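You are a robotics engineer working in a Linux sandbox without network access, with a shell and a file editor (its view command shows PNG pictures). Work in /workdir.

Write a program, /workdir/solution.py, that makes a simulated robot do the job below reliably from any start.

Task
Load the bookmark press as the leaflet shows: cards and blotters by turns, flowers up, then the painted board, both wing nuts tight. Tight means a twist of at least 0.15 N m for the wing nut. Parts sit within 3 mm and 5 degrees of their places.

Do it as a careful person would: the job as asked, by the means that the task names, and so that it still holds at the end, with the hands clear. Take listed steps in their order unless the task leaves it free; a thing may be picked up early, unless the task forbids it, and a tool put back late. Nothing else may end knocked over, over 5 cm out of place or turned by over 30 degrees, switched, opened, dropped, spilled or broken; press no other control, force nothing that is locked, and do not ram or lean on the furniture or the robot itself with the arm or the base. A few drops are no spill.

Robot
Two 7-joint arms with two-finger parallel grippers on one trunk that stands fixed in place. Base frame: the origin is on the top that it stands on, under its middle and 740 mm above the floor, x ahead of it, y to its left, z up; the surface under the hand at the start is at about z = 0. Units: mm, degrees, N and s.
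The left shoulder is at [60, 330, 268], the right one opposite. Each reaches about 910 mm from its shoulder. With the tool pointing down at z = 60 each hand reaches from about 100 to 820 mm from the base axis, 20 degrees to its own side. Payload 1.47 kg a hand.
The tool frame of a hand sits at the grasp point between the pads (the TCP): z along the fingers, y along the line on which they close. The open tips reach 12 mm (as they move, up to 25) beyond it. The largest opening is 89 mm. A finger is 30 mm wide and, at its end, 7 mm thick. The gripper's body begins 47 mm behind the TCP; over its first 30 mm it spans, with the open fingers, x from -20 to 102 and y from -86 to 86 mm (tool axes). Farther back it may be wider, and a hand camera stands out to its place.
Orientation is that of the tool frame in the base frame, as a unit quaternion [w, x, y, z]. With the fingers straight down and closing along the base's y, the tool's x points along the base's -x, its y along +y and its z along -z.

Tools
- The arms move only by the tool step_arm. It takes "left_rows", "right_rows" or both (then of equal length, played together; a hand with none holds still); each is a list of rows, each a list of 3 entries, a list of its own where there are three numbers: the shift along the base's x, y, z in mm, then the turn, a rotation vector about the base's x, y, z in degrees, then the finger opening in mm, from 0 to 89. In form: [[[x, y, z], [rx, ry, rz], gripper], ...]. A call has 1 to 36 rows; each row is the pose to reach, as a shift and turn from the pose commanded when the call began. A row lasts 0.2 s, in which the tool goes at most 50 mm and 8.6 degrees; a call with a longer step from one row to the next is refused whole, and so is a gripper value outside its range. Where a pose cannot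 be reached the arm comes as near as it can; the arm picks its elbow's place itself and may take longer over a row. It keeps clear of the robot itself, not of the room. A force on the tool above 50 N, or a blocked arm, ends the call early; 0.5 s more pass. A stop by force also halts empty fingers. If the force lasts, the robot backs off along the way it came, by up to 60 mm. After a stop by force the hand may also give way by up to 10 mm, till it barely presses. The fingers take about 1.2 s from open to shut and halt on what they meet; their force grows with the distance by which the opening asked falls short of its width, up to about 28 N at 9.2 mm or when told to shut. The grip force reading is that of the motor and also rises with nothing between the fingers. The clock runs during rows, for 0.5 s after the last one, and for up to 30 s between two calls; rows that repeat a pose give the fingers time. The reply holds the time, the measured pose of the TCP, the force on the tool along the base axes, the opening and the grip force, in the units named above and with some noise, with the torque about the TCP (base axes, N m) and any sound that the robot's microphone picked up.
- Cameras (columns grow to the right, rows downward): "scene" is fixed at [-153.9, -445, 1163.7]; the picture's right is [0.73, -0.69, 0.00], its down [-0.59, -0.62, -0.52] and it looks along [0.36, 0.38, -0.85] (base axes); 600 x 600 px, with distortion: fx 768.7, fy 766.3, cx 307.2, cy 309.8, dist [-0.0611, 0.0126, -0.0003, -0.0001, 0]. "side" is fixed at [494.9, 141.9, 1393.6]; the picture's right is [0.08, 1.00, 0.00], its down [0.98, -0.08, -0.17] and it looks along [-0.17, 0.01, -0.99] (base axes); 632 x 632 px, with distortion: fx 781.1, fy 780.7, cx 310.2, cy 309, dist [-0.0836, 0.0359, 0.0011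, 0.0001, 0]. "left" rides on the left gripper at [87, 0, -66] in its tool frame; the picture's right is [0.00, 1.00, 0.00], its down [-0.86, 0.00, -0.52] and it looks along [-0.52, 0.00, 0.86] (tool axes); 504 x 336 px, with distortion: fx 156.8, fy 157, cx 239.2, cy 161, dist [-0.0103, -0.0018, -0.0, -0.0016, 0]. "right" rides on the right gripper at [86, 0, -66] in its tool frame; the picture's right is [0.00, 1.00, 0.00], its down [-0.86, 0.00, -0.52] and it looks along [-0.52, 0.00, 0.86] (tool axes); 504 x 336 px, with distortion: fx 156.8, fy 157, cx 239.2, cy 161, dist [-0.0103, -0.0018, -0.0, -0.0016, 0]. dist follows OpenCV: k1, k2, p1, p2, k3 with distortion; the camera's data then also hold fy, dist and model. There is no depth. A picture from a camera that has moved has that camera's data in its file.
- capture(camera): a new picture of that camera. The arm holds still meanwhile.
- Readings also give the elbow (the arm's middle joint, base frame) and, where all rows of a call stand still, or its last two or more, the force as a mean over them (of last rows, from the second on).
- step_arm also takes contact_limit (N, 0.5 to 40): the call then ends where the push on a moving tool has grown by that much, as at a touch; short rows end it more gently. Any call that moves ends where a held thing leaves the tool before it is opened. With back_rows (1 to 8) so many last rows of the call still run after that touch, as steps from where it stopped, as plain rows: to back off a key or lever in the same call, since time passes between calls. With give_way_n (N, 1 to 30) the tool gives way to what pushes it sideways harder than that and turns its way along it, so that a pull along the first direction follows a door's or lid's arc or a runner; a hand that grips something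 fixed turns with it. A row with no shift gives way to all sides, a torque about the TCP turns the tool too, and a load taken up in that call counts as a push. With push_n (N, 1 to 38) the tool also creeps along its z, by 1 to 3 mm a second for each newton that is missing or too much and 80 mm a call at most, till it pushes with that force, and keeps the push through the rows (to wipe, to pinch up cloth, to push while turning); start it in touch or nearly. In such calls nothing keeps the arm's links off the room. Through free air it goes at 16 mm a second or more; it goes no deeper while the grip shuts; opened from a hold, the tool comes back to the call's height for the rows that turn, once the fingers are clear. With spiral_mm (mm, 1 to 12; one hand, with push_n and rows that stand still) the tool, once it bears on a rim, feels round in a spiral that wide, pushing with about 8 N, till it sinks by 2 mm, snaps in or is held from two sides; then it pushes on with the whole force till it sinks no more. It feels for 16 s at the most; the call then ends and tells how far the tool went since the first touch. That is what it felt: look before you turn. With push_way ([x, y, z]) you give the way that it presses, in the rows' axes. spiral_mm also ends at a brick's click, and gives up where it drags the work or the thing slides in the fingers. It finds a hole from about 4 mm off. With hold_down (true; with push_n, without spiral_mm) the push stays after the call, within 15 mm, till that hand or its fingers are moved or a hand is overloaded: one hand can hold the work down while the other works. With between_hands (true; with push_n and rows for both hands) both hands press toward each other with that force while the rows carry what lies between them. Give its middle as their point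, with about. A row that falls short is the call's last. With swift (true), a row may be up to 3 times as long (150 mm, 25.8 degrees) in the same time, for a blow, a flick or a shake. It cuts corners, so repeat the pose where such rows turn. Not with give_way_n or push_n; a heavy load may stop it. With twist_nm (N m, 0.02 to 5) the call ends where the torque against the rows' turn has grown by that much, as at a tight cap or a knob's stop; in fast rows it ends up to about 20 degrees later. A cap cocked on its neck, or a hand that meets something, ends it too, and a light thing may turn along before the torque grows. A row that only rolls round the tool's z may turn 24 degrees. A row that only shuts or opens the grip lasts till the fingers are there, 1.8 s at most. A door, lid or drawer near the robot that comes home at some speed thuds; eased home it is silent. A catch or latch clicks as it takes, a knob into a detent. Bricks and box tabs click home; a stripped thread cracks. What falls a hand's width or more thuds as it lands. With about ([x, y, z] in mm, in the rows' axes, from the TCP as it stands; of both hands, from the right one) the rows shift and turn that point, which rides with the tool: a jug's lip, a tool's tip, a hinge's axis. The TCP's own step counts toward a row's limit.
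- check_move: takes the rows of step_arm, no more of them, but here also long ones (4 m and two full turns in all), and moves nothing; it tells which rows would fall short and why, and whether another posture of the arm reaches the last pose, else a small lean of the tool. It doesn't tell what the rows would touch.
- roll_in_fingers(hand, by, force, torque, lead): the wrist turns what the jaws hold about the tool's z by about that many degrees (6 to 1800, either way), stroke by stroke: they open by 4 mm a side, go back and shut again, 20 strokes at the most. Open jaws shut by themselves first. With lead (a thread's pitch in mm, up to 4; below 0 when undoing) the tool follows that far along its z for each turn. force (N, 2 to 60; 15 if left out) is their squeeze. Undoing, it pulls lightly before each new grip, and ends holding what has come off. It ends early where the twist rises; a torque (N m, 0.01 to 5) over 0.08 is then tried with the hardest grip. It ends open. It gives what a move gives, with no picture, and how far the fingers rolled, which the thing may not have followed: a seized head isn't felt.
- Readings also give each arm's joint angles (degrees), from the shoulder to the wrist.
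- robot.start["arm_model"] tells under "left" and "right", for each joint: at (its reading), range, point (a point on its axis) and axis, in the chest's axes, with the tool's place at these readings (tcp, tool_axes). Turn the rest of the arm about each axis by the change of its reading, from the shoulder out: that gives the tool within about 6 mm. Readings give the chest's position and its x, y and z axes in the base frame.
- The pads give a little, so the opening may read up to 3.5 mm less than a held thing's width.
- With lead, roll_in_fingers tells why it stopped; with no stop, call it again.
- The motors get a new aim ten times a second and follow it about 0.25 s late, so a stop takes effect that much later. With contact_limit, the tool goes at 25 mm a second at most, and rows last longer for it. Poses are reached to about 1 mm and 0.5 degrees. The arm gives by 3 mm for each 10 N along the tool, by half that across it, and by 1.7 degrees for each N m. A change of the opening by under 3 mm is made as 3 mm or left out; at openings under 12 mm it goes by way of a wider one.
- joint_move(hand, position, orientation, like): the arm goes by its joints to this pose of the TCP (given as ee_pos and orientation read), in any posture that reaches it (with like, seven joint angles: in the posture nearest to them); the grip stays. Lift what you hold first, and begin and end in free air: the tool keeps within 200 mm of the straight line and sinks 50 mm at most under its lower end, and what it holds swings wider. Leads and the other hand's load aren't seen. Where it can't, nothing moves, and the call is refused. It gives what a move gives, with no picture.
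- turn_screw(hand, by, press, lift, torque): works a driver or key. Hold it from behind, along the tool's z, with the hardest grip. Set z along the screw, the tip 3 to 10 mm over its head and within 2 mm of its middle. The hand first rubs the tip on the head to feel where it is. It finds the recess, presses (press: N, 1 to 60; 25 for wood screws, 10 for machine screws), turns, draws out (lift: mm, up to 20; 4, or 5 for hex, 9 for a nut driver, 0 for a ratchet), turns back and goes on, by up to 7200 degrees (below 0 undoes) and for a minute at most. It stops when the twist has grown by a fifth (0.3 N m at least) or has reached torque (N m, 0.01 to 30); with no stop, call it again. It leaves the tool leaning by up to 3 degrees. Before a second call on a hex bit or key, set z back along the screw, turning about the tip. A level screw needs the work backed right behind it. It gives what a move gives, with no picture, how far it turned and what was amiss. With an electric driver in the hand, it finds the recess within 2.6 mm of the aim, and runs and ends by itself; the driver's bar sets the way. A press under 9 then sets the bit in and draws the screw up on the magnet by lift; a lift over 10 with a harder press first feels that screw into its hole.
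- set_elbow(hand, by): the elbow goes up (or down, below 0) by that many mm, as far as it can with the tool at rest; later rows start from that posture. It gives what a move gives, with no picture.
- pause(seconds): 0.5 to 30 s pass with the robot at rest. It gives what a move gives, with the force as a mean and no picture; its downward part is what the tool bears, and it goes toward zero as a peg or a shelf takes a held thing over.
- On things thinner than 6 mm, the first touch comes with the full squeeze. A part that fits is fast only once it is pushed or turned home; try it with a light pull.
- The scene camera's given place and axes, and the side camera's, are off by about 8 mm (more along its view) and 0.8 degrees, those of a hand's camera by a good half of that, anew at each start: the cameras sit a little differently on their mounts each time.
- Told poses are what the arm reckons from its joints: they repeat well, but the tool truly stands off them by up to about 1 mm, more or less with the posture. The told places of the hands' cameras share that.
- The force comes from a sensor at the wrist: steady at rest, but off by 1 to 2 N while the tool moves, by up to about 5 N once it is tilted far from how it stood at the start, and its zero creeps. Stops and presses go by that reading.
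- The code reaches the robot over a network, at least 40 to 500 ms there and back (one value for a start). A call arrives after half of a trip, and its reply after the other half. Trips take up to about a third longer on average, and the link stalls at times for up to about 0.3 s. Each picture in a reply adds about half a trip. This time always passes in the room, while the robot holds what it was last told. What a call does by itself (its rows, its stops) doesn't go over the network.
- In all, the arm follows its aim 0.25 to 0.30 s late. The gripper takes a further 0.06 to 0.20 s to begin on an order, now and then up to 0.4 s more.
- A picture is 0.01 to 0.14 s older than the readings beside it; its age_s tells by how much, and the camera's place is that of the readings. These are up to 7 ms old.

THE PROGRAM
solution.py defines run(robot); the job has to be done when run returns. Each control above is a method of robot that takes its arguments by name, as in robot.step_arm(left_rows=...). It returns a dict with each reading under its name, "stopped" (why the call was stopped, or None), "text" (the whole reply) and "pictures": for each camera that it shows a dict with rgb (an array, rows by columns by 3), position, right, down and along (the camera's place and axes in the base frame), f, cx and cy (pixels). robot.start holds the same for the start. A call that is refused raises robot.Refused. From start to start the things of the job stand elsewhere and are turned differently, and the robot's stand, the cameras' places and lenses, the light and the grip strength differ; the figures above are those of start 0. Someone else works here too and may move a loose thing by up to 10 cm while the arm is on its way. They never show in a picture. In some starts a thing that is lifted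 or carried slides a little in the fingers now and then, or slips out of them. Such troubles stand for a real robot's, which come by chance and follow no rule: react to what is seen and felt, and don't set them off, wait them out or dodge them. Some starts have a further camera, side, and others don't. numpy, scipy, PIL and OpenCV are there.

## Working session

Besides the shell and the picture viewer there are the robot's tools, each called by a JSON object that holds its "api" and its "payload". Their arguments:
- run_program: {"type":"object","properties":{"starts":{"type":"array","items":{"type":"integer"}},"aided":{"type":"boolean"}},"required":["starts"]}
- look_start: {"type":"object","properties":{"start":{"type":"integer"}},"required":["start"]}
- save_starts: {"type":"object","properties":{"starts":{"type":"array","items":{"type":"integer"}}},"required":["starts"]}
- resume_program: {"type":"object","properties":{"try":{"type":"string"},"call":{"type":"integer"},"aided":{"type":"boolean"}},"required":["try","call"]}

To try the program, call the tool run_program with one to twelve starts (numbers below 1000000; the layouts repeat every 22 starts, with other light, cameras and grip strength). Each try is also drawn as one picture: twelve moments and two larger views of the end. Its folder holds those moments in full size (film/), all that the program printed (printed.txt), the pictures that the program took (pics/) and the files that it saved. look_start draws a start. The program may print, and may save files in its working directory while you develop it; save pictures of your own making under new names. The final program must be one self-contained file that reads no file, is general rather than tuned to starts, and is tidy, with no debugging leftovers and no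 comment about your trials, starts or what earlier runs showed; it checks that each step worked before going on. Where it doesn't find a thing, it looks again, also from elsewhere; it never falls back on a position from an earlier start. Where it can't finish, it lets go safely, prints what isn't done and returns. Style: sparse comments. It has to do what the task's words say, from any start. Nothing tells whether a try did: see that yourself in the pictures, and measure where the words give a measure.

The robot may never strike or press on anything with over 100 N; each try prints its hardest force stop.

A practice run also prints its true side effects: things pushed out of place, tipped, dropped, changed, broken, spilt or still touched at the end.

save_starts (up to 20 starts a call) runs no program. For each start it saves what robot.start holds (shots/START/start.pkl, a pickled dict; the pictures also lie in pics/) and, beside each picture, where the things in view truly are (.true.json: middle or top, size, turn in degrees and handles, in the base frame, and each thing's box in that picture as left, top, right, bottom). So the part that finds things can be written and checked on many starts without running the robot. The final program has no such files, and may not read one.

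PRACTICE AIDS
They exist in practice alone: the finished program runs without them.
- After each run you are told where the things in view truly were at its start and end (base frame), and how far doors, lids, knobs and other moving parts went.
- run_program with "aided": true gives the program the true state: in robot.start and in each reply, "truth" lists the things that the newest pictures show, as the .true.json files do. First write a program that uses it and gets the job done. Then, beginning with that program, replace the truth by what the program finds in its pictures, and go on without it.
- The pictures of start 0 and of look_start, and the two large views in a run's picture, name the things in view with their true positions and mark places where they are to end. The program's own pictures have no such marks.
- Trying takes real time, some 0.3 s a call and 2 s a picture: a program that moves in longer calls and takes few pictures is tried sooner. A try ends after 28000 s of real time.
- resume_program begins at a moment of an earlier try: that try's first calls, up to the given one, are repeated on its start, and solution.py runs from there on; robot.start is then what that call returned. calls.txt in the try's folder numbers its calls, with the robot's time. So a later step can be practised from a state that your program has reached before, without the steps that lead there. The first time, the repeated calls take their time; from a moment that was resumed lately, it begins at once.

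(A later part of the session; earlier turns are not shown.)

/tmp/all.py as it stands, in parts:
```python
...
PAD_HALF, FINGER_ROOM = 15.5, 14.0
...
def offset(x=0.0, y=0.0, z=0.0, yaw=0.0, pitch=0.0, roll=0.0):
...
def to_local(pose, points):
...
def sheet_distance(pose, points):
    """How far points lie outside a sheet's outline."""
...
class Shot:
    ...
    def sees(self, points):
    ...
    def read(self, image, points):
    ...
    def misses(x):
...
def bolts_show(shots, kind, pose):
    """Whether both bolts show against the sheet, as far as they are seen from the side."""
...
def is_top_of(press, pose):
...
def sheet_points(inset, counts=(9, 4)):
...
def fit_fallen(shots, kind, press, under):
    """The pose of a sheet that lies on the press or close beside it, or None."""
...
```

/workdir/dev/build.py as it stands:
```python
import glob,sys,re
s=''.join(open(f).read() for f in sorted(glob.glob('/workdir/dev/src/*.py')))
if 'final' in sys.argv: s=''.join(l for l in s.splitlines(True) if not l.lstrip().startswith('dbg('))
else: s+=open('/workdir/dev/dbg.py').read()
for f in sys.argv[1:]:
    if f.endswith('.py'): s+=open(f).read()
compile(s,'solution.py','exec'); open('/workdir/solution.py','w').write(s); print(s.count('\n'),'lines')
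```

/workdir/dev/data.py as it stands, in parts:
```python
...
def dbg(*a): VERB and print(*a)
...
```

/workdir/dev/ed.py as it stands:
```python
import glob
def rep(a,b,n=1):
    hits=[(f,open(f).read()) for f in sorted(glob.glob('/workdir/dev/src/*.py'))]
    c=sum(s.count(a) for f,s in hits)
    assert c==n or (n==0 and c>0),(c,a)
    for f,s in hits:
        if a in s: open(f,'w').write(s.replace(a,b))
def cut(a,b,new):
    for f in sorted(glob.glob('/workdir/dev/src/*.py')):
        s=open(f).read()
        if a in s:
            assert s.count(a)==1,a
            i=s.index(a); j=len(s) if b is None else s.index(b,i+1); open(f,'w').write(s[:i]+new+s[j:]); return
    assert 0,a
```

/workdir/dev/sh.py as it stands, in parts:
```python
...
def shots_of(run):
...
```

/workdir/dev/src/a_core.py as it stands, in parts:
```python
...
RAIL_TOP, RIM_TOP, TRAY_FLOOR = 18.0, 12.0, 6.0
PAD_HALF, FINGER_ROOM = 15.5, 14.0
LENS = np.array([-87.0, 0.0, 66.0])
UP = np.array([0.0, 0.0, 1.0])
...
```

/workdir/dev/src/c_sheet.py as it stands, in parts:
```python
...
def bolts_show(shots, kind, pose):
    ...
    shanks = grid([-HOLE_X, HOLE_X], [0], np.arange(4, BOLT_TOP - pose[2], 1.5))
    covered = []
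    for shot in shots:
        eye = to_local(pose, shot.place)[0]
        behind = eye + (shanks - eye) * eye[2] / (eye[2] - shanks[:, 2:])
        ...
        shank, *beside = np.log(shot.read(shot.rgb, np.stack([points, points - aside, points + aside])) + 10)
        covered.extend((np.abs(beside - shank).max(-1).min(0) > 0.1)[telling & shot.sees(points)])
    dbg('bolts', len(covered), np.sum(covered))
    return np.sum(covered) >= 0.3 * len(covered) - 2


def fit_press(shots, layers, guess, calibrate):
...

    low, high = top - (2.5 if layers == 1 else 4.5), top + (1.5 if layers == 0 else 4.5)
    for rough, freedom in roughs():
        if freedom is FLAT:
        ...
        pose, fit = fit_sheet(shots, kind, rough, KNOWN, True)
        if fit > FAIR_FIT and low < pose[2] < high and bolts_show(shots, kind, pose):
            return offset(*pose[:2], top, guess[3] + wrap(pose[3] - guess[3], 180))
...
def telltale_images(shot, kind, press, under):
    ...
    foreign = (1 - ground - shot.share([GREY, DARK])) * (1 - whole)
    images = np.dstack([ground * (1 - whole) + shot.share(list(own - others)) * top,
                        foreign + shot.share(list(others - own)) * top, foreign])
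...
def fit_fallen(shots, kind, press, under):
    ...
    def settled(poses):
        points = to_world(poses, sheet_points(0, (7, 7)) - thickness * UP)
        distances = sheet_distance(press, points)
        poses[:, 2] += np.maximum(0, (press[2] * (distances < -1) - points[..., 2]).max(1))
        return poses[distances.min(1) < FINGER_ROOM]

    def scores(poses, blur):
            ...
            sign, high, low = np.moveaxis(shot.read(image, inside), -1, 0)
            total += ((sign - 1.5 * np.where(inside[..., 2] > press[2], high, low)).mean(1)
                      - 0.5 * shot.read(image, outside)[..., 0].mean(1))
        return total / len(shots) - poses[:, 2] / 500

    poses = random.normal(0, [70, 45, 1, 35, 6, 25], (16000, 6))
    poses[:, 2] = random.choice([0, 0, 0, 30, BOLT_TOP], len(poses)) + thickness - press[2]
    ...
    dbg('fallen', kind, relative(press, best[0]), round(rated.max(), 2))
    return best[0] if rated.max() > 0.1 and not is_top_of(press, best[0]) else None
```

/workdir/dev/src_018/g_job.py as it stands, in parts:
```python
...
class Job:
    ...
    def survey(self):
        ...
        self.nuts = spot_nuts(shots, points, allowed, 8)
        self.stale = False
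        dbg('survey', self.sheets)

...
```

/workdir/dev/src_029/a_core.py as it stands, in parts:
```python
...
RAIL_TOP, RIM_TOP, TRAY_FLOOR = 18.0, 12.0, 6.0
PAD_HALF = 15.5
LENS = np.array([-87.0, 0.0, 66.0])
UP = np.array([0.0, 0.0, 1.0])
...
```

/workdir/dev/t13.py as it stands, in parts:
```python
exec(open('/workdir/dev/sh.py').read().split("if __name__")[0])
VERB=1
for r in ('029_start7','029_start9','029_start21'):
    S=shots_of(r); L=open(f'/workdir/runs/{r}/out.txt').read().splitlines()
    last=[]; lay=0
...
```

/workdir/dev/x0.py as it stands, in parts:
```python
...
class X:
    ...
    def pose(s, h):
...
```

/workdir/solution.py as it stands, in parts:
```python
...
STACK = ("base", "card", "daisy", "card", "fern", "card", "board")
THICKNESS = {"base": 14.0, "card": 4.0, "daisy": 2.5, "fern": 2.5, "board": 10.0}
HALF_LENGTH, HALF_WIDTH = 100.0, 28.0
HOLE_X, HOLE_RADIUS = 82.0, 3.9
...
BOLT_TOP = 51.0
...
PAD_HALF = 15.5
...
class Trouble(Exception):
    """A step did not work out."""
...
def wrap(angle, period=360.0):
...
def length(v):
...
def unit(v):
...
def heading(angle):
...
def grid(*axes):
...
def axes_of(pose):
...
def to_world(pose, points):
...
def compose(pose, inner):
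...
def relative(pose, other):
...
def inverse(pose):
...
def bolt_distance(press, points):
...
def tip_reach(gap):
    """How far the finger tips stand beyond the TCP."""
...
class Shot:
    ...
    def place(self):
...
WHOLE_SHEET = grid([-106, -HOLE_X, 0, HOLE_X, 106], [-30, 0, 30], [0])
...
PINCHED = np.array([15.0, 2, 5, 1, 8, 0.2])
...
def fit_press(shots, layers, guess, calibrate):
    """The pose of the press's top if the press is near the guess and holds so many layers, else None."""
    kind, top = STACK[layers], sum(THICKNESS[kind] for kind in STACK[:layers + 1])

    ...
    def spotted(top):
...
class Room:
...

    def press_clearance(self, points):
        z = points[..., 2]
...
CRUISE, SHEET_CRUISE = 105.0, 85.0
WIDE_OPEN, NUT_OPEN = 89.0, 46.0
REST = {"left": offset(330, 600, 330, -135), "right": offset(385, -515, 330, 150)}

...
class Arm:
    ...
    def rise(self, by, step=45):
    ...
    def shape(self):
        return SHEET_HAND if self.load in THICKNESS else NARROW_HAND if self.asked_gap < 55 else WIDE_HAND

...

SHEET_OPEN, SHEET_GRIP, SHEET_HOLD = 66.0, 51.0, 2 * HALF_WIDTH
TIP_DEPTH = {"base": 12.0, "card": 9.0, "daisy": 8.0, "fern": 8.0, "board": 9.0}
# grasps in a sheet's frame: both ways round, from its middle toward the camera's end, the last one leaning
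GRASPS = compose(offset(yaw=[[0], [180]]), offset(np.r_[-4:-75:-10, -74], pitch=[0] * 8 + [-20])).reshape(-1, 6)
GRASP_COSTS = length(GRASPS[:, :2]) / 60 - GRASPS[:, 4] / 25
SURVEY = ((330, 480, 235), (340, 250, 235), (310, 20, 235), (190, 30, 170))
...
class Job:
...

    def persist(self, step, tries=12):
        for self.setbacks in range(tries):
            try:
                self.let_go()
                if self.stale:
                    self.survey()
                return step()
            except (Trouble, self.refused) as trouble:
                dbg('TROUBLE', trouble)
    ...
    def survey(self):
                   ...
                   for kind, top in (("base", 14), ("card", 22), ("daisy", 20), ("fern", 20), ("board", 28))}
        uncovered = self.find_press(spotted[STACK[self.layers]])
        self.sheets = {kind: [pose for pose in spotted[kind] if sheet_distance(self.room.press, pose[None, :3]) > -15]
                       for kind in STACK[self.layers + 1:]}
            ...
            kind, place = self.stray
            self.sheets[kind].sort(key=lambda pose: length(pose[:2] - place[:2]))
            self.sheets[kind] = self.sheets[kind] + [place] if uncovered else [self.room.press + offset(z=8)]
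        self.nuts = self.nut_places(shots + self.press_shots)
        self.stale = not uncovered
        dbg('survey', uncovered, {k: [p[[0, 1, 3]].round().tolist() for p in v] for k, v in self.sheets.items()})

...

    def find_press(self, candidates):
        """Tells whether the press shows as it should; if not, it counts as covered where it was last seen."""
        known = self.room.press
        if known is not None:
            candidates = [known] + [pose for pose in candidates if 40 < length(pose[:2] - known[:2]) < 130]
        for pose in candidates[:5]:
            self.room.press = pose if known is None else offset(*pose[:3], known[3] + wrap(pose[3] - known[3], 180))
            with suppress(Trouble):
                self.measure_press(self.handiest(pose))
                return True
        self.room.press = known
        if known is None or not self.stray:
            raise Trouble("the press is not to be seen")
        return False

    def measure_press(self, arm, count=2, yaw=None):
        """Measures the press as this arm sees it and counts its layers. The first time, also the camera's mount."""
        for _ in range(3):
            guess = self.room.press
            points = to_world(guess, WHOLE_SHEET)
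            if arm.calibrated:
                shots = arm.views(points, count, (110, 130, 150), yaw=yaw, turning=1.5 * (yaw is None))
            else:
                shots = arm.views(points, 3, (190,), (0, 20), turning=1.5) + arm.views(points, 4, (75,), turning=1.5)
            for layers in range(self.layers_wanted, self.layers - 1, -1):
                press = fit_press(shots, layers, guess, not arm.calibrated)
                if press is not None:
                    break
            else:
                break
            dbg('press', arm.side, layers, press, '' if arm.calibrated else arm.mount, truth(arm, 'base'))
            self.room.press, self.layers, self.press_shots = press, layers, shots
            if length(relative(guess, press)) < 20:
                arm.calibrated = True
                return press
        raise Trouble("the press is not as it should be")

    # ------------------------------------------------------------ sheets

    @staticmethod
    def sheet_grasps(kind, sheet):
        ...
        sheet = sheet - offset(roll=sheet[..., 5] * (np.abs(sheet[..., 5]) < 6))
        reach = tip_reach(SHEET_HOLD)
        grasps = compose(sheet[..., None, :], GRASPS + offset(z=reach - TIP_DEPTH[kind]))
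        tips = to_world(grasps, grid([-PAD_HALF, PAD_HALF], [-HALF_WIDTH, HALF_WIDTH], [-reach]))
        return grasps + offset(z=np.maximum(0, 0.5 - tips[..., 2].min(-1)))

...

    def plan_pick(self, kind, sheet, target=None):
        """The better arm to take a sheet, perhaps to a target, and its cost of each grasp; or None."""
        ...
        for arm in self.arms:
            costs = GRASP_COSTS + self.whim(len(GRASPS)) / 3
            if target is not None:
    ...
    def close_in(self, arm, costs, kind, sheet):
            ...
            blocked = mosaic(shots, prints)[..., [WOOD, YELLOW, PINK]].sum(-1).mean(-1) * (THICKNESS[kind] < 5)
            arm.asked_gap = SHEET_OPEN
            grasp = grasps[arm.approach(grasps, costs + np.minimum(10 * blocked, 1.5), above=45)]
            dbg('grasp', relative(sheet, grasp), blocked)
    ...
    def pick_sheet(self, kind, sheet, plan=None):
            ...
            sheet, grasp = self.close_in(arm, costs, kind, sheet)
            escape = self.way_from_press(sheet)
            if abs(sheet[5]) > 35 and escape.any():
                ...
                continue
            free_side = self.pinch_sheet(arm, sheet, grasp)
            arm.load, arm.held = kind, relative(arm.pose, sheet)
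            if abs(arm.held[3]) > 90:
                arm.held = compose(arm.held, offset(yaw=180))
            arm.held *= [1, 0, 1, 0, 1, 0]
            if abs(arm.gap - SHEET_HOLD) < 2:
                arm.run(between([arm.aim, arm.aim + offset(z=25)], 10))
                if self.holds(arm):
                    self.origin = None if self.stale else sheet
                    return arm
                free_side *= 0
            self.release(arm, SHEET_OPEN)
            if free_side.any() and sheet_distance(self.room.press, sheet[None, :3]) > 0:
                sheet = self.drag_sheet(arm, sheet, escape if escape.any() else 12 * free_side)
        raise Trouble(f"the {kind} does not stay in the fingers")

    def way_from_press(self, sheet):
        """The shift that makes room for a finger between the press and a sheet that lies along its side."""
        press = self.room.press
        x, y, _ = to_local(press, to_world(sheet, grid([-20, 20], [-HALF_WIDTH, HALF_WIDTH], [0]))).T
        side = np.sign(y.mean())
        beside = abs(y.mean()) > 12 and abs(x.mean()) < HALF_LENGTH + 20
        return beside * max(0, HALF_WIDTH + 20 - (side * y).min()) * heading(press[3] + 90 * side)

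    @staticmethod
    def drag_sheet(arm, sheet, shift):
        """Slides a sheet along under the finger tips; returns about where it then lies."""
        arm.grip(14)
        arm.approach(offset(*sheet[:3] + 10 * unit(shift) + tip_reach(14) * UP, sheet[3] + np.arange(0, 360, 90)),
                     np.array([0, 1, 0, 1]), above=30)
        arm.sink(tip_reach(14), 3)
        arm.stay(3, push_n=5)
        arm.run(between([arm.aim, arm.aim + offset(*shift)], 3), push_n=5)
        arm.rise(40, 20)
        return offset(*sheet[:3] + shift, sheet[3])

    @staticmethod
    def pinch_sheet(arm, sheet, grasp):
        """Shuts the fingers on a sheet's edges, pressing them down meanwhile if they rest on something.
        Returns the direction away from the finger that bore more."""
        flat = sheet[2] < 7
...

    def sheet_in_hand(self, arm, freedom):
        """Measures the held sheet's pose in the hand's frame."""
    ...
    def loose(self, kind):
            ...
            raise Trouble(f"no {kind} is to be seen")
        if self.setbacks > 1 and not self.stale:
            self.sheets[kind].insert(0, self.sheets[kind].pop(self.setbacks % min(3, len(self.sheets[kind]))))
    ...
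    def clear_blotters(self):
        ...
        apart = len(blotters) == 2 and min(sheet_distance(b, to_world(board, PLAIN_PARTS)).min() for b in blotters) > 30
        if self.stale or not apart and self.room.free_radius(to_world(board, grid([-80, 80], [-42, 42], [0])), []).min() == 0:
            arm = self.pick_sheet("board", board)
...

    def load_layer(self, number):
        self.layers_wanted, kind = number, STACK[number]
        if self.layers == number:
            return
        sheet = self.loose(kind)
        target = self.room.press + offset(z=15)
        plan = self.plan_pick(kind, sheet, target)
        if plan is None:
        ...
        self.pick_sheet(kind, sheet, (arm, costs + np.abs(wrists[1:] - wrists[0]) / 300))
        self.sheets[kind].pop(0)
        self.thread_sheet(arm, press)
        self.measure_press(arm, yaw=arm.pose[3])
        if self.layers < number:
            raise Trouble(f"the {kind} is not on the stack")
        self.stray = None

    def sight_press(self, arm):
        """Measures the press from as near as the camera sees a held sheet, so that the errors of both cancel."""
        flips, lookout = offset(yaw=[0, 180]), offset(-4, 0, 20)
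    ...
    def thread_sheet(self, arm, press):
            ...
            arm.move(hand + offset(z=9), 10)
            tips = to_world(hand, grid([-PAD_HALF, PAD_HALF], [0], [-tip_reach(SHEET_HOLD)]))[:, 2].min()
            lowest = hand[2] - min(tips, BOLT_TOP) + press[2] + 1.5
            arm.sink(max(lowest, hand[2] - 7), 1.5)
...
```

View /workdir/dev/m0.png

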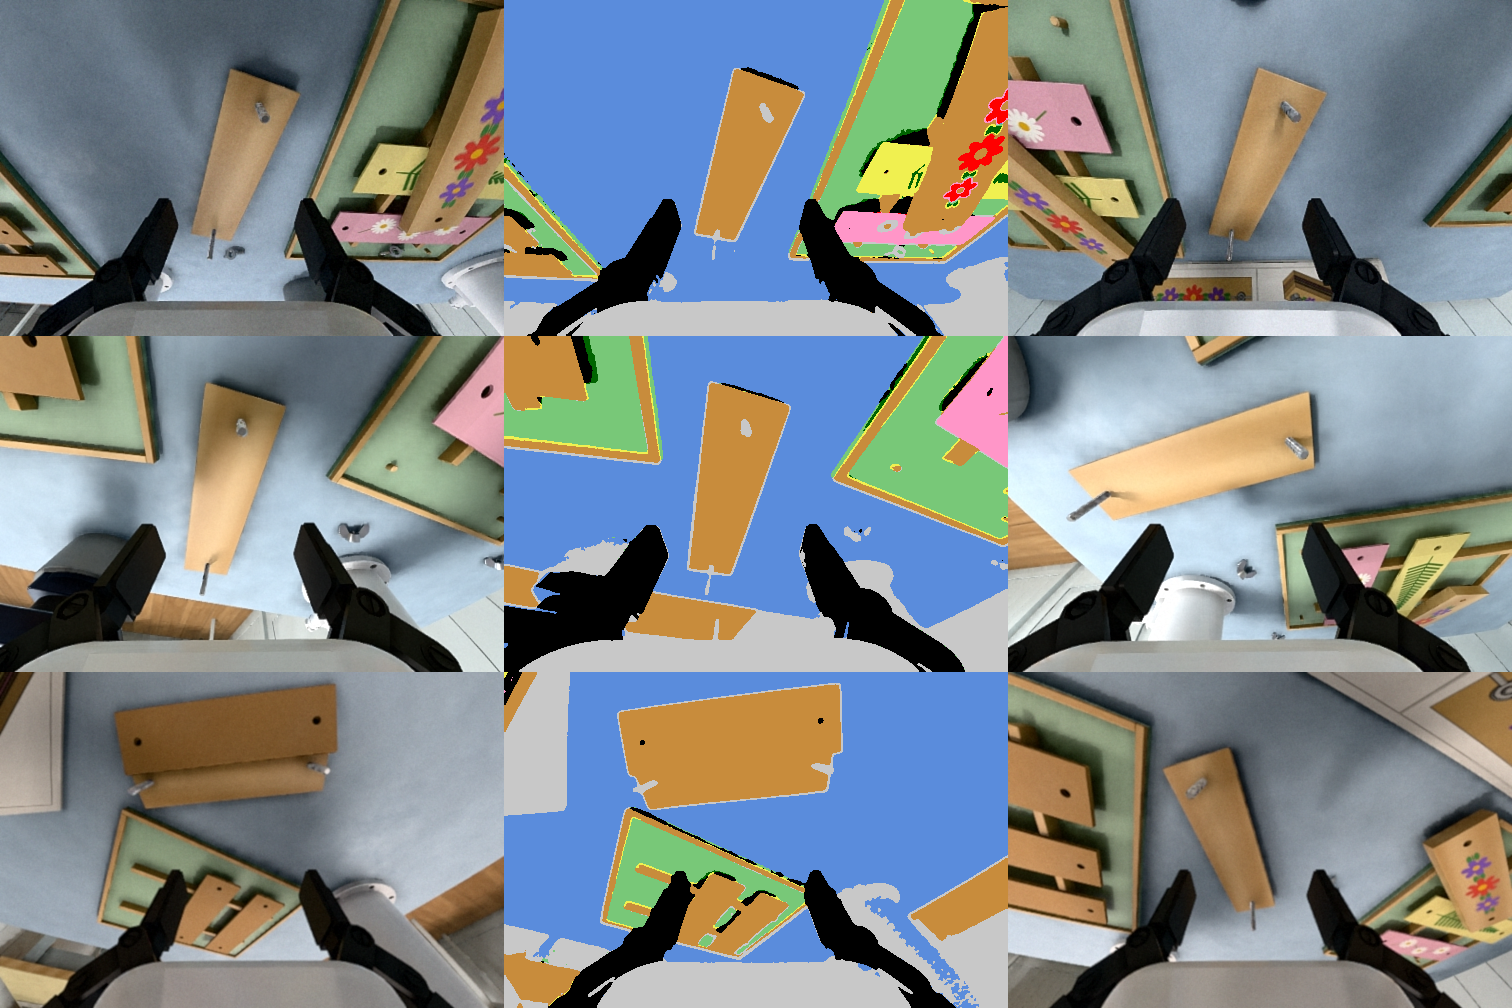

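```bash
cd /workdir && python - <<'EOF'
exec(open('dev/ed.py').read())
rep('''        distances = sheet_distance(press, points)
        poses[:, 2] += np.maximum(0, (press[2] * (distances < -1) - points[..., 2]).max(1))
        return poses[distances.min(1) < FINGER_ROOM]
''','''        poses[:, 2] += np.maximum(0, (press[2] * (sheet_distance(press, points) < -1) - points[..., 2]).max(1))
        return poses[sheet_distance(press, poses[:, :3]) < 50]
''')
rep('(sign - 1.5 * np.where(','(sign - 6 / blur ** 0.7 * np.where(')
rep('PAD_HALF, FINGER_ROOM = 15.5, 14.0\n','PAD_HALF = 15.5\n')
EOF
python dev/t13.py | grep -A1 'fallen card\|daisy.*0\.[0-5]' | grep -v '^--' | paste - - | cut -c1-230
```

```text
fallen card [-148.4   -76.84   40.28  -36.5    -7.92   48.15] -0.02	    029_start7 [13, 14] None [] 0.5
fallen card [-126.84  -36.62   40.77  -84.26    2.31   21.97] 0.19	    029_start7 [20, 21] [424.05 149.49  54.77  78.97   2.31  21.97] [] 0.5
fallen card [-0.68  1.16  4.01 -0.16 -0.   -0.02] -0.04	    029_start7 [26, 27] None [] 0.5
fallen card [  2.34  36.63   2.74  -0.09   0.01 -28.14] 0.49	    029_start7 [41, 42] [278.82 116.32  16.74 162.96   0.01 -28.14] [([279.0, 119.0, 13.0], 163.0, 24)] 0.5
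fallen card [  1.93  35.33   1.98  -0.11   0.3  -25.  ] 0.45	    029_start7 [43, 44] [279.06 117.54  15.98 162.81   0.3  -25.  ] [([279.0, 119.0, 13.0], 163.0, 24)] 0.5
fallen card [  1.89  39.09   3.6   -0.15   0.34 -17.91] 0.56	    029_start7 [51, 52] [278.48 112.36  17.6  163.12   0.34 -17.91] [([292.0, 150.0, 21.0], 163.0, 11), ([278.0, 114.0, 14.0], 163.0, 13)] 0.5
fallen card [  1.52  44.09   3.21   0.16  -0.02 -29.23] 0.58	    029_start7 [53, 54] [278.69 107.92  17.21 163.67  -0.02 -29.23] [([292.0, 150.0, 21.0], 163.0, 11), ([278.0, 114.0, 14.0], 163.0, 13)] 0.5
fallen daisy [15.87  1.47  9.65 40.46 -4.46  3.3 ] 0.62	    029_start7 [72, 73] [ 277.02  152.86   23.65 -156.03   -4.46    3.3 ] [([276.0, 152.0, 22.0], -157.0, 6)] 0.5
fallen daisy [ 4.88 10.18 11.23 41.79 -5.1   3.2 ] 0.62	    029_start7 [81, 82] [ 285.09  141.38   25.23 -154.7    -5.1     3.2 ] [([284.0, 141.0, 23.0], -155.0, 6)] 0.5
fallen card [-149.98   55.12   43.82   73.5    -8.29  -44.21] 0.05	    029_start9 [13, 14] None [] 0.4
fallen card [149.94   7.29   4.94 -88.54  -5.48 -11.36] -0.01	    029_start9 [15, 16] None [] 0.5
fallen card [137.67   1.65  34.96  20.38  22.86  12.23] 0.52	    029_start9 [23, 24] [  -1.09 -127.81   48.96 -153.31   22.86   12.23] [] 0.5
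fallen card [146.14 -39.33  22.08  62.73   8.95  37.19] 0.19	    029_start9 [30, 31] [ -14.69  -87.16   36.08 -111.36    8.95   37.19] [] 0.5
fallen card [149.97  19.03  51.44  62.8    7.78  19.33] 0.44	    029_start9 [36, 37] [ -11.75 -146.44   65.44 -111.06    7.78   19.33] [] 0.4
fallen daisy [17.87  1.9   6.97 38.22 -0.08  3.64] 0.62	    029_start9 [79, 80] [ 117.77 -115.28   20.97 -135.64   -0.08    3.64] [([118.0, -113.0, 18.0], 44.0, 4)] 0.4
fallen daisy [20.28 -3.24  5.11 40.32 -1.69  1.43] 0.63	    029_start9 [88, 89] [ 114.82 -110.43   19.11 -133.54   -1.69    1.43] [([115.0, -110.0, 18.0], 46.0, 4)] 0.4
fallen daisy [23.08 -2.23  5.94 40.7  -0.14  2.12] 0.63	    029_start9 [106, 107] [ 112.14 -111.73   19.94 -133.16   -0.14    2.12] [([114.0, -109.0, 18.0], 47.0, 3)] 0.4
fallen daisy [29.84 -8.34  6.4  41.74  0.13  1.3 ] 0.61	    029_start9 [131, 132] [ 104.77 -106.38   20.4  -132.12    0.13    1.3 ] [([106.0, -105.0, 18.0], 49.0, 3)] 0.5
fallen daisy [ 30.43 -12.56   5.13  44.71  -2.13   3.27] 0.68	    029_start9 [134, 135] [ 103.73 -102.25   19.13 -129.15   -2.13    3.27] [([105.0, -102.0, 18.0], 50.0, 4)] 0.5
fallen daisy [ 35.32 -20.05   5.1   44.73  -2.53   3.09] 0.67	    029_start9 [140, 141] [  98.07  -95.32   19.1  -129.13   -2.53    3.09] [([99.0, -95.0, 18.0], 50.0, 4)] 0.5
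fallen daisy [ 39.84 -24.08   6.48  42.69  -0.49   2.88] 0.57	    029_start9 [156, 157] [  93.14  -91.8    20.48 -131.17   -0.49    2.88] [([95.0, -90.0, 19.0], 50.0, 5)] 0.5
fallen card [149.21 -44.69  34.68  81.46  -4.52  17.48] -0.01	    029_start21 [13, 14] None [] 0.5
fallen card [149.54 -77.32  15.58  71.82   7.37  27.13] 0.04	    029_start21 [20, 21] None [] 0.5
fallen card [129.94  65.32  32.87 -48.68  12.48 -57.49] 0.11	    029_start21 [26, 27] [441.88 371.29  46.87 -13.09  12.48 -57.49] [] 0.5
fallen card [ -1.21 -38.4    1.26   0.05  -0.01  24.49] 0.63	    029_start21 [41, 42] [394.96 210.47  15.26  35.55  -0.01  24.49] [([394.0, 212.0, 13.0], -144.0, 23)] 0.5
fallen card [ -1.03 -38.     1.62  -0.39  -0.01  25.33] 0.5	    029_start21 [43, 44] [395.6  210.43  15.62  35.17  -0.01  25.33] [([394.0, 212.0, 13.0], -144.0, 23)] 0.5
fallen daisy [-16.74   3.33   5.81  40.32   3.12  -2.35] 0.64	    029_start21 [62, 63] [358.79 234.91  19.81  75.88   3.12  -2.35] [([358.0, 233.0, 18.0], -104.0, 6)] 0.5
fallen daisy [-16.59 -14.16   5.55  43.73  -0.13  -0.67] 0.63	    029_start21 [92, 93] [369.08 220.77  19.55  79.29  -0.13  -0.67] [([369.0, 220.0, 19.0], -101.0, 0)] 0.5
```

```bash
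cd /workdir && python - <<'EOF'
exec(open('dev/ed.py').read())
rep('''    images = np.dstack([ground * (1 - whole) + shot''','''    patches = ndimage.label(ground + cv2.dilate(whole, np.ones((21, 21))) > 0.3)[0]
    images = np.dstack([ground * (1 - whole) * np.isin(patches, patches[whole > 0]) + shot''')
EOF
python dev/t13.py | grep -A1 'fallen card' | grep -v '^--' | paste - - | cut -c1-230
```

```text
fallen card [ 0.27 -0.51  4.01  0.53 -0.    0.01] -0.11	    029_start7 [13, 14] None [] 0.5
fallen card [-149.97   70.37   15.2    43.66   -8.44  -22.63] -0.06	    029_start7 [20, 21] None [] 0.5
fallen card [-0.93  0.75  4.01  0.43 -0.    0.  ] -0.04	    029_start7 [26, 27] None [] 0.5
fallen card [  2.3   36.64   2.91  -0.07  -0.04 -28.41] 0.5	    029_start7 [41, 42] [278.85 116.3   16.91 162.98  -0.04 -28.41] [([279.0, 119.0, 13.0], 163.0, 24)] 0.5
fallen card [  1.85  34.7    1.46   0.08   0.42 -23.27] 0.48	    029_start7 [43, 44] [279.32 118.13  15.46 163.     0.42 -23.27] [([279.0, 119.0, 13.0], 163.0, 24)] 0.5
fallen card [  1.99  38.61   3.96   0.05   0.57 -17.12] 0.59	    029_start7 [51, 52] [278.52 112.85  17.96 163.32   0.57 -17.12] [([292.0, 150.0, 21.0], 163.0, 11), ([278.0, 114.0, 14.0], 163.0, 13)] 0.5
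fallen card [  2.41  39.11   3.81   0.28   1.05 -17.21] 0.61	    029_start7 [53, 54] [279.24 112.94  17.81 163.79   1.05 -17.21] [([292.0, 150.0, 21.0], 163.0, 11), ([278.0, 114.0, 14.0], 163.0, 13)] 0.5
fallen card [-149.19  -68.01   37.63  -50.83  -10.76   18.09] -0.1	    029_start9 [13, 14] None [] 0.5
fallen card [149.91   3.2   -2.03 -89.72  -2.11  -7.3 ] -0.02	    029_start9 [15, 16] None [] 0.5
fallen card [-7.77 -9.66  5.08 -0.49  0.01  6.7 ] -0.13	    029_start9 [23, 24] None [] 0.5
fallen card [150.   -59.6   13.39  54.35   6.91  24.49] -0.06	    029_start9 [30, 31] None [] 0.5
fallen card [-0.97  1.33  4.01 -0.33 -0.   -0.01] -0.04	    029_start9 [36, 37] None [] 0.5
fallen card [150.   -77.79   6.6   60.42  -0.33   1.29] -0.05	    029_start21 [13, 14] None [] 0.4
fallen card [149.15 -77.41  -1.18  61.72  -0.08  17.88] -0.03	    029_start21 [20, 21] None [] 0.5
fallen card [149.98  49.16  18.58 -60.94   5.79  42.74] -0.02	    029_start21 [26, 27] None [] 0.5
fallen card [ -1.15 -38.37   1.12   0.08  -0.01  24.14] 0.64	    029_start21 [41, 42] [394.99 210.54  15.12  35.58  -0.01  24.14] [([394.0, 212.0, 13.0], -144.0, 23)] 0.5
fallen card [ -1.09 -37.64   1.75  -0.66   0.06  25.44] 0.51	    029_start21 [43, 44] [395.34 210.69  15.75  34.9    0.06  25.44] [([394.0, 212.0, 13.0], -144.0, 23)] 0.5
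```

```bash
cd /workdir && python - <<'EOF'
exec(open('dev/ed.py').read())
rep('''        poses[:, 2] += np.maximum(0, (press[2] * (sheet_distance(press, points) < -1) - points[..., 2]).max(1))
        return poses[sheet_distance(press, poses[:, :3]) < 50]
''','''        distances = sheet_distance(press, points)
        poses[:, 2] += np.maximum(0, (press[2] * (distances < -1) - points[..., 2]).max(1))
        return poses[distances.min(1) < 14]
''')
rep('[70, 45, 1, 35, 6, 25], (16000, 6))','[80, 50, 1, 40, 6, 25], (24000, 6))')
rep('''    return best[0] if rated.max() > 0.1 and not is_top_of(press, best[0]) else None''',
    '''    return best[0] if rated.max() > 0.04 and not is_top_of(press + offset(z=thickness), best[0]) else None''')
rep('''    low, high = top - (2.5 if layers == 1 else 4.5), top + (1.5 if layers == 0 else 4.5)
''','')
rep('low < pose[2] < high and','abs(pose[2] - top) < 4.5 and')
rep('''    covered = []
    for shot in shots:
        eye = to_local(pose, shot.place)[0]''','''    tried, shown = 0, 0
    for shot in shots:
        eye = to_local(pose, shot.place)[0]''')
rep('''        covered.extend((np.abs(beside - shank).max(-1).min(0) > 0.1)[telling & shot.sees(points)])
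    dbg('bolts', len(covered), np.sum(covered))
    return np.sum(covered) >= 0.3 * len(covered) - 2
''','''        telling &= shot.sees(points)
        tried += telling.reshape(2, -1).sum(1)
        shown += (telling & (np.abs(beside - shank).max(-1).min(0) > 0.1)).reshape(2, -1).sum(1)
    dbg('bolts', tried, shown)
    return (shown >= 0.3 * tried - 2).all()
''')
EOF
python dev/t13.py | grep -A1 'fallen card' | grep -v '^--' | paste - - | cut -c1-230
cat > dev/t14.py <<'EOF'
exec(open('/workdir/dev/sh.py').read().split("if __name__")[0])
for r in ('029_start7','029_start9','029_start21'):
    S=shots_of(r); L=open(f'/workdir/runs/{r}/out.txt').read().splitlines()
    last=[]
    for l in L:
        if l.startswith('shot'): last.append(int(l.split()[1]))
        if l.startswith('press ') and '[' in l:
            P=np.array(l[l.index('[')+1:l.index(']')].split(),float); VERB=1
            bolts_show([S[k] for k in last[-2:]],'card',P)
EOF
python dev/t14.py | tr '\n' ' '; grep -h '^bolts' runs/023*/out.txt | awk '{r=($3+2)/($2+0.01); printf "%.1f\n", (r>1?1:r)}' | sort | uniq -c
```

```text
fallen card [-198.61   17.1     4.51  -50.28   -2.43   22.2 ] -0.1	    029_start7 [13, 14] None [] 0.6
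fallen card [ 1.12  0.67  4.06  0.52 -0.02 -0.11] -0.12	    029_start7 [20, 21] None [] 0.6
fallen card [-0.7   0.55  4.07 -0.33  0.01 -0.01] -0.04	    029_start7 [26, 27] None [] 0.6
fallen card [  2.31  36.57   2.88  -0.1   -0.05 -28.31] 0.5	    029_start7 [41, 42] [278.86 116.37  16.88 162.95  -0.05 -28.31] [([279.0, 119.0, 13.0], 163.0, 24)] 0.6
fallen card [  1.81  34.76   1.44  -0.11   0.09 -24.46] 0.48	    029_start7 [43, 44] [279.34 118.06  15.44 162.81   0.09 -24.46] [([279.0, 119.0, 13.0], 163.0, 24)] 0.6
fallen card [  2.14  38.65   3.6   -0.09   0.48 -16.79] 0.59	    029_start7 [51, 52] [278.36 112.85  17.6  163.18   0.48 -16.79] [([292.0, 150.0, 21.0], 163.0, 11), ([278.0, 114.0, 14.0], 163.0, 13)] 0.6
fallen card [  1.43  43.78   3.33   0.18  -0.   -29.64] 0.59	    029_start7 [53, 54] [278.86 108.19  17.33 163.69  -0.   -29.64] [([292.0, 150.0, 21.0], 163.0, 11), ([278.0, 114.0, 14.0], 163.0, 13)] 0.6
fallen card [-215.11  -27.92   17.26   15.6   -15.21   -2.47] -0.06	    029_start9 [13, 14] None [] 0.5
fallen card [211.24 -43.3    7.1  -34.44   3.58 -23.63] -0.04	    029_start9 [15, 16] None [] 0.5
fallen card [ 0.22 -7.8   6.14 -0.86  1.83 -0.02] -0.07	    029_start9 [23, 24] None [] 0.6
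fallen card [-1.21 -2.31  4.12  0.44  0.06  0.03] -0.04	    029_start9 [30, 31] None [] 0.6
fallen card [-1.82  1.36  4.01 -0.64  0.    0.03] -0.04	    029_start9 [36, 37] None [] 0.6
fallen card [ 66.54  95.87  41.33 -55.96 -25.33 -21.24] 0.06	    029_start21 [13, 14] [372.55 359.57  55.33 -20.44 -25.33 -21.24] [] 0.6
fallen card [-208.43    0.93   16.21   37.47  -11.25  -14.57] -0.06	    029_start21 [20, 21] None [] 0.6
fallen card [ 1.96  1.13  4.47 -0.03  0.25 -0.3 ] -0.04	    029_start21 [26, 27] None [] 0.6
fallen card [ -0.97 -38.36   1.21   0.13  -0.01  24.38] 0.64	    029_start21 [41, 42] [395.12 210.65  15.21  35.63  -0.01  24.38] [([394.0, 212.0, 13.0], -144.0, 23)] 0.6
fallen card [ -0.98 -37.91   1.46  -0.48   0.01  24.94] 0.51	    029_start21 [43, 44] [395.59 210.53  15.46  35.08   0.01  24.94] [([394.0, 212.0, 13.0], -144.0, 23)] 0.6
bolts [12 16] [12  4] bolts [13 20] [13 16] bolts [16 18] [16 18] bolts [21 24] [21 24] bolts [16 18] [15 18] bolts [16 18] [16 18] bolts [16 15] [16 15] bolts [ 7 18] [ 1 18] bolts [21 10] [9 0] bolts [13  9] [13  9] bolts [11 11] [11 11] bolts [ 4 18] [4 2] bolts [20 17] [19 17] bolts [14 17] [13 17] bolts [21 25] [20 25] bolts [15 14] [14 14]     263 1.0
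```

```bash
cd /workdir && python - <<'EOF'
exec(open('dev/ed.py').read())
rep('return total / len(shots) - poses[:, 2] / 500','return total / len(shots) - poses[:, 2] / 500 - np.maximum(0, sheet_distance(press, poses[:, :3])) / 300')
rep('(shown >= 0.3 * tried - 2).all()','(shown >= 0.45 * tried - 2).all()')
rep('''    def persist(self, step, tries=12):
        for self''','''    def persist(self, step, tries=12):
        self.stray = None
        for self''')
rep('''                if self.stale:
                    self.survey()
''','''                if self.stale:
                    self.clear_press()
                    self.survey()
''')
rep('''        uncovered = self.find_press(spotted[STACK[self.layers]])
''','''        self.find_press(sum((spotted[kind] for kind in {STACK[self.layers], STACK[self.layers_wanted]}), []))
''')
rep('''            self.sheets[kind].sort(key=lambda pose: length(pose[:2] - place[:2]))
            self.sheets[kind] = self.sheets[kind] + [place] if uncovered else [self.room.press + offset(z=8)]
''','''            self.sheets[kind] = sorted(self.sheets[kind], key=lambda pose: length(pose[:2] - place[:2])) + [place]
''')
rep("self.stale = not uncovered\n        dbg('survey', uncovered, ","self.stale = False\n        dbg('survey', ")
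cut('    def find_press(self, candidates):','    # ------------------------------------------------------------ sheets','''    def find_press(self, candidates):
        known = self.room.press
        if known is not None:
            candidates = [known] + [pose for pose in candidates if 40 < length(pose[:2] - known[:2]) < 130]
        for pose in candidates[:5]:
            self.room.press = pose if known is None else offset(*pose[:3], known[3] + wrap(pose[3] - known[3], 180))
            with suppress(Trouble):
                return self.measure_press(self.handiest(pose))
        self.room.press = known
        raise Trouble("the press is not to be seen")

    def measure_press(self, arm, count=2, yaw=None):
        """Measures the press as this arm sees it. The first time, also the camera's mount."""
        for _ in range(3):
            guess = self.room.press
            points = to_world(guess, WHOLE_SHEET)
            if arm.calibrated:
                shots = arm.views(points, count, (110, 130, 150), yaw=yaw, turning=1.5 * (yaw is None))
            else:
                shots = arm.views(points, 3, (190,), (0, 20), turning=1.5) + arm.views(points, 4, (75,), turning=1.5)
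            if not self.read_press(arm, shots):
                break
            if length(relative(guess, self.room.press)) < 20:
                arm.calibrated = True
                return self.room.press
        raise Trouble("the press is not as it should be")

    def read_press(self, arm, shots):
        """Notes the press's pose and its layers, if the pictures show them. The first card is left to the touch."""
        for layers in range(self.layers_wanted, self.layers - 1, -1):
            press = fit_press(shots, layers, self.room.press, not arm.calibrated)
            if press is not None:
                dbg('press', arm.side, layers, press, '' if arm.calibrated else arm.mount, truth(arm, 'base'))
                self.layers = layers if layers > 1 else self.layers
                self.room.press, self.press_shots = offset(*press[:2], TOPS[self.layers], press[3]), shots
                return True
        return False

    def feel_first_card(self, arm):
        """A card looks like the base, so the height of the stack has to tell whether it is on."""
        height = self.touch(arm, self.room.press)
        dbg('felt', height)
        arm.rise(50)
        self.layers = int(abs(height - TOPS[1]) < THICKNESS["card"] / 2)
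        self.layers_wanted, self.room.press[2] = self.layers, TOPS[self.layers]

''')
rep("kind, top = STACK[layers], sum(THICKNESS[kind] for kind in STACK[:layers + 1])","kind, top = STACK[layers], TOPS[layers]")
rep('HALF_LENGTH, HALF_WIDTH = 100.0','TOPS = np.cumsum([THICKNESS[kind] for kind in STACK])\nHALF_LENGTH, HALF_WIDTH = 100.0')
rep('''    def plan_pick(self, kind, sheet, target=None):''','''    def plan_pick(self, kind, sheet, target=None, extra=0):''')
rep("costs = GRASP_COSTS + self.whim(len(GRASPS)) / 3","costs = GRASP_COSTS + extra + self.whim(len(GRASPS)) / 3")
rep('''            arm.asked_gap = SHEET_OPEN
            grasp = grasps[''','''            arm.asked_gap = SHEET_OPEN
            grasp = grasps[''')
cut("            escape = self.way_from_press(sheet)","    def sheet_in_hand(self",'''            free_side = self.pinch_sheet(arm, sheet, grasp)
            if self.lift_sheet(arm, kind, sheet):
                self.origin = sheet
                return arm
            if free_side.any() and kind != "base":
                sheet = self.drag_sheet(arm, sheet, 12 * free_side)
        raise Trouble(f"the {kind} does not stay in the fingers")

    @staticmethod
    def pinch_sheet(arm, sheet, grasp):
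        """Shuts the fingers on a sheet's edges, pressing them down meanwhile if they rest on something.
        Returns the direction away from the finger that bore more."""
        flat = sheet[2] < 7
        idle = touch = arm.moment
        if arm.feel(grasp + offset(z=2 * flat), 4.5, 4) or flat:
            arm.stay(6, push_n=5)
            touch, arm.asked_gap = arm.moment, SHEET_GRIP
            arm.stay(6, push_n=8)
        else:
            arm.grip(SHEET_GRIP)
        return np.sign((idle - touch) @ heading(grasp[3])) * heading(grasp[3] + 90)

    def lift_sheet(self, arm, kind, sheet):
        """Tells whether the pinched sheet came up; lets go if not."""
        arm.load, arm.held = kind, relative(arm.pose, sheet)
        if abs(arm.held[3]) > 90:
            arm.held = compose(arm.held, offset(yaw=180))
        arm.held *= [1, 0, 1, 0, 1, 0]
        if abs(arm.gap - SHEET_HOLD) < 2:
            arm.run(between([arm.aim, arm.aim + offset(z=25)], 10))
            if self.holds(arm):
                return True
        self.release(arm, SHEET_OPEN)
        return False

    @staticmethod
    def touch(arm, sheet):
        """Sets the nearly shut fingers down on a sheet's middle; returns the height of what they meet."""
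        reach = tip_reach(TOUCH_GAP)
        arm.grip(TOUCH_GAP)
        arm.approach(offset(*sheet[:2], BOLT_TOP + 18 + reach, sheet[3] + np.arange(0, 360, 90)), np.array([0, 1, 0, 1]))
        if not arm.sink(sheet[2] + 9 + reach, 4.5):
            arm.sink(reach, 1.5)
        return arm.pose[2] - reach

    def drag_sheet(self, arm, sheet, shift):
        """Slides a sheet along under the finger tips; returns about where it then lies."""
        self.touch(arm, sheet + offset(*10 * unit(shift)))
        arm.stay(3, push_n=5)
        arm.run(between([arm.aim, arm.aim + offset(*shift)], 3), push_n=5)
        arm.rise(40, 20)
        return offset(*sheet[:3] + shift, sheet[3])

    def clear_press(self):
        """Takes away a sheet that has fallen on the press or against it."""
        if self.stray is None or self.stray[0] not in STACK[self.layers + 1:]:
            return
        kind, missed = self.stray[0], False
        for _ in range(6):
            arm = self.handiest(self.room.press)
            shots = arm.views(to_world(self.room.press, WHOLE_SHEET * [1.1, 2, 0]), 3, (130, 160), turning=1)
            if self.read_press(arm, shots) and self.layers == self.layers_wanted > 1 and STACK[self.layers] == kind:
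                return
            sheet = fit_fallen(shots, kind, self.room.press, STACK[self.layers])
            dbg('truly', truth(arm, kind, self.room.press), truth(arm, 'base'))
            if sheet is None:
                return
            grasps = self.sheet_grasps(kind, sheet)
            grasps[:, 2] += self.room.overlap(to_world(grasps, FINGERS))
            bites = -to_local(sheet, to_world(grasps, PAD_CORNERS))[..., 2].reshape(-1, 2, 2).min(1).max(1)
            plan = self.plan_pick(kind, sheet, extra=np.where(bites > 1.2, np.maximum(0, 6 - bites) / 2, np.inf))
            dbg('bites', bites)
            if plan is None or missed and bites.max() < 5:
                self.part_from_press(arm, sheet)
                missed = False
                continue
            arm, costs = plan
            arm.asked_gap = SHEET_OPEN
            grasp = grasps[arm.approach(grasps, costs, above=55)]
            dbg('grasp', relative(sheet, grasp))
            self.pinch_sheet(arm, sheet, grasp - offset(z=1))
            missed = not self.lift_sheet(arm, kind, sheet)
            if not missed:
                arm.run(between([arm.aim, arm.aim + offset(z=30)], 10))
                self.set_aside(arm)
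                return

    def part_from_press(self, arm, sheet):
        """Drags the sheet away from the press, or the press from it if there is more room for that."""
        press = self.room.press
        x, y, _ = to_local(press, sheet[:3])[0]
        away = axes_of(press) @ [x - np.clip(x, -72, 72), y, 0]
        shift = unit(away) * max(15, 80 - length(away))
        fronts = [to_world(pose, sheet_points(0, (9, 1)) * [1, 0, 0]) + way + 32 * unit(way)
                  for pose, way in ((sheet, shift), (press, -shift))]
        blocked = (self.room.free_radius(np.array(fronts), []) == 0).mean(1) + self.whim(2) / 4
        dbg('part', shift, blocked)
        if blocked[0] < blocked[1] + 0.2:
            self.drag_sheet(arm, sheet, shift)
        else:
            self.room.press = self.drag_sheet(arm, press, -shift)

''')
rep('''        self.release(arm, SHEET_OPEN)
        self.stray = None
        return spots[k]''','''        self.release(arm, SHEET_OPEN)
        return spots[k]''')
rep("if self.setbacks > 1 and not self.stale:","if self.setbacks > 1:")
rep("if self.stale or not apart and self.room","if not apart and self.room")
cut("    def load_layer(self, number):","        sheet = self.loose(kind)",'''    def load_layer(self, number):
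        kind = STACK[number]
        if self.layers_wanted == number == 1:
            self.feel_first_card(self.handiest(self.room.press))
        if self.layers == number:
            return
''')
rep('''        self.sheets[kind].pop(0)
        self.thread_sheet(arm, press)
        self.measure_press(arm, yaw=arm.pose[3])
        if self.layers < number:
            raise Trouble(f"the {kind} is not on the stack")
        self.stray = None
''','''        self.sheets[kind].pop(0)
        self.layers_wanted = number
        self.thread_sheet(arm, press)
        self.measure_press(arm, yaw=arm.pose[3])
        if number == 1:
            self.feel_first_card(arm)
        if self.layers < number:
            raise Trouble(f"the {kind} is not on the stack")
''')
rep('''        if self.stale:
            return self.room.press + flip
''','')
rep('''SHEET_OPEN, SHEET_GRIP, SHEET_HOLD = 66.0, 51.0, 2 * HALF_WIDTH
''','')
rep('''WIDE_OPEN, NUT_OPEN = 89.0, 46.0
''','''WIDE_OPEN, NUT_OPEN, TOUCH_GAP = 89.0, 46.0, 14.0
SHEET_OPEN, SHEET_GRIP, SHEET_HOLD = 66.0, 51.0, 2 * HALF_WIDTH
''')
rep('''GRASP_COSTS = ''','''PAD_CORNERS = grid([-PAD_HALF, PAD_HALF], [-HALF_WIDTH, HALF_WIDTH], [-tip_reach(SHEET_HOLD)])
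# the outer sides of the fingers on their way to a sheet's edges
FINGERS = np.vstack([grid([-PAD_HALF, 0, PAD_HALF], [-y, y], [z])
                     for y, z in ((28, -21.8), (34, -19.5), (41, -19.5), (50, 5), (60, 15))])
GRASP_COSTS = ''')
rep('''        reach = tip_reach(SHEET_HOLD)
        grasps = compose(sheet[..., None, :], GRASPS + offset(z=reach - TIP_DEPTH[kind]))
        tips = to_world(grasps, grid([-PAD_HALF, PAD_HALF], [-HALF_WIDTH, HALF_WIDTH], [-reach]))
        return grasps + offset(z=np.maximum(0, 0.5 - tips[..., 2].min(-1)))''','''        grasps = compose(sheet[..., None, :], GRASPS + offset(z=tip_reach(SHEET_HOLD) - TIP_DEPTH[kind]))
        return grasps + offset(z=np.maximum(0, 0.5 - to_world(grasps, PAD_CORNERS)[..., 2].min(-1)))''')
rep('''            tips = to_world(hand, grid([-PAD_HALF, PAD_HALF], [0], [-tip_reach(SHEET_HOLD)]))[:, 2].min()
''','''            tips = to_world(hand, PAD_CORNERS)[:, 2].min()
''')
rep('''        return SHEET_HAND if self.load in THICKNESS else NARROW_HAND if self.asked_gap < 55 else WIDE_HAND''',
'''        if self.load in THICKNESS or self.asked_gap == SHEET_OPEN:
            return SHEET_HAND
        return NARROW_HAND if self.asked_gap < 55 else WIDE_HAND''')
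rep('''    def press_clearance(self, points):''','''    def overlap(self, points):
        """How far each set of points has to rise to be clear of the table and the press."""
        heights = np.select([bolt_distance(self.press, points) < 10, sheet_distance(self.press, points) < 1],
                            [BOLT_TOP, self.press[2]])
        return np.maximum(0, (heights - points[..., 2]).max(-1))

    def press_clearance(self, points):''')
EOF
cat > dev/drop_sheets.py <<'EOF'


_thread = Job.thread_sheet
_rng = [None]; _dropped = {}
def _thread_drop(self, arm, press):
    rng = _rng[0]
    if _dropped.get(self.layers_wanted, 0) < 1 and rng.random() < 0.8:
        _dropped[self.layers_wanted] = 1
        mode = rng.choice(4, p=[0.3, 0.2, 0.35, 0.15])
        over = offset(*press[:2], BOLT_TOP + THICKNESS[arm.load], press[3])
        hand = compose(over, inverse(arm.held))
        if mode <= 1:
            arm.approach(hand[None], above=15)
            if mode:
                arm.held = self.sheet_in_hand(arm, PINCHED)
                arm.move(compose(over + rng.normal(0, [1, 1, 0, 0.7, 0, 0]), inverse(arm.held)) + offset(z=rng.uniform(2, 9)), 10)
            else:
                arm.move(arm.aim + rng.normal(0, [1.5, 1.5, 0, 1, 0, 0]))
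        else:
            k = rng.random() ** 0.7 if mode == 2 else 1.5
            hands = compose(offset(*hand[:2], 85, hand[3]), offset(rng.uniform(-70, 70, 20) * k, rng.uniform(-75, 75, 20) * k, 0, rng.uniform(-35, 35, 20) * k))
            arm.approach(hands, np.arange(20) / 3)
        where = relative(press, arm.pose)
        arm.grip(60); arm.grip(SHEET_GRIP)
        arm.rise(60); arm.shoot()
        dbg('DROP', self.layers_wanted, arm.load, mode, where, truth(arm, arm.load, arm.pose), truth(arm, 'base'))
        raise Trouble('dropped')
    _dropped[self.layers_wanted] = 1
    return _thread(self, arm, press)
Job.thread_sheet = _thread_drop
_steps = Job.steps
Job.steps = lambda self: list(_steps(self))[:-2]
_persist = Job.persist
Job.persist = lambda self, step: _persist(self, step, 5)
_run2 = run
def run(robot):
    _rng[0] = np.random.default_rng(int(np.asarray(robot.start['pictures']['right']['rgb']).astype(int).sum()))
    _run2(robot)
EOF
python dev/build.py dev/drop_sheets.py && python -m pyflakes solution.py 2>/dev/null | head; grep -n "self.stale\|self.stray\|way_from_press" dev/src/*.py
```

```text
1897 lines
dev/src/g_job.py:27:        self.surveys, self.stale, self.setbacks = 0, True, 0
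dev/src/g_job.py:28:        self.origin, self.stray = None, None
dev/src/g_job.py:41:        self.stray = None
dev/src/g_job.py:45:                if self.stale:
dev/src/g_job.py:54:                self.stale = True
dev/src/g_job.py:80:            self.stray = arm.load, offset(*arm.pose[:2], 25, arm.pose[3])
dev/src/g_job.py:108:        if self.stray and self.stray[0] in self.sheets:
dev/src/g_job.py:109:            kind, place = self.stray
dev/src/g_job.py:112:        self.stale = False
dev/src/g_job.py:288:        if self.stray is None or self.stray[0] not in STACK[self.layers + 1:]:
dev/src/g_job.py:290:        kind, missed = self.stray[0], False
```

```bash
cd /workdir && python - <<'EOF'
exec(open('dev/ed.py').read())
rep("for kind in {STACK[self.layers], STACK[self.layers_wanted]}), []))","for kind in STACK[self.layers:self.layers_wanted + 1]), []))")
rep('''        self.layers = int(abs(height - TOPS[1]) < THICKNESS["card"] / 2)
        self.layers_wanted, self.room.press[2] = self.layers, TOPS[self.layers]
''','''        misses = np.abs(height - TOPS[:2])
        if misses.min() > 2.5:
            raise Trouble("the stack is not as high as it should be")
        self.layers = self.layers_wanted = int(misses.argmin())
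        self.room.press[2] = TOPS[self.layers]
''')
EOF
python dev/build.py dev/drop_sheets.py
```

```text
1900 lines
```

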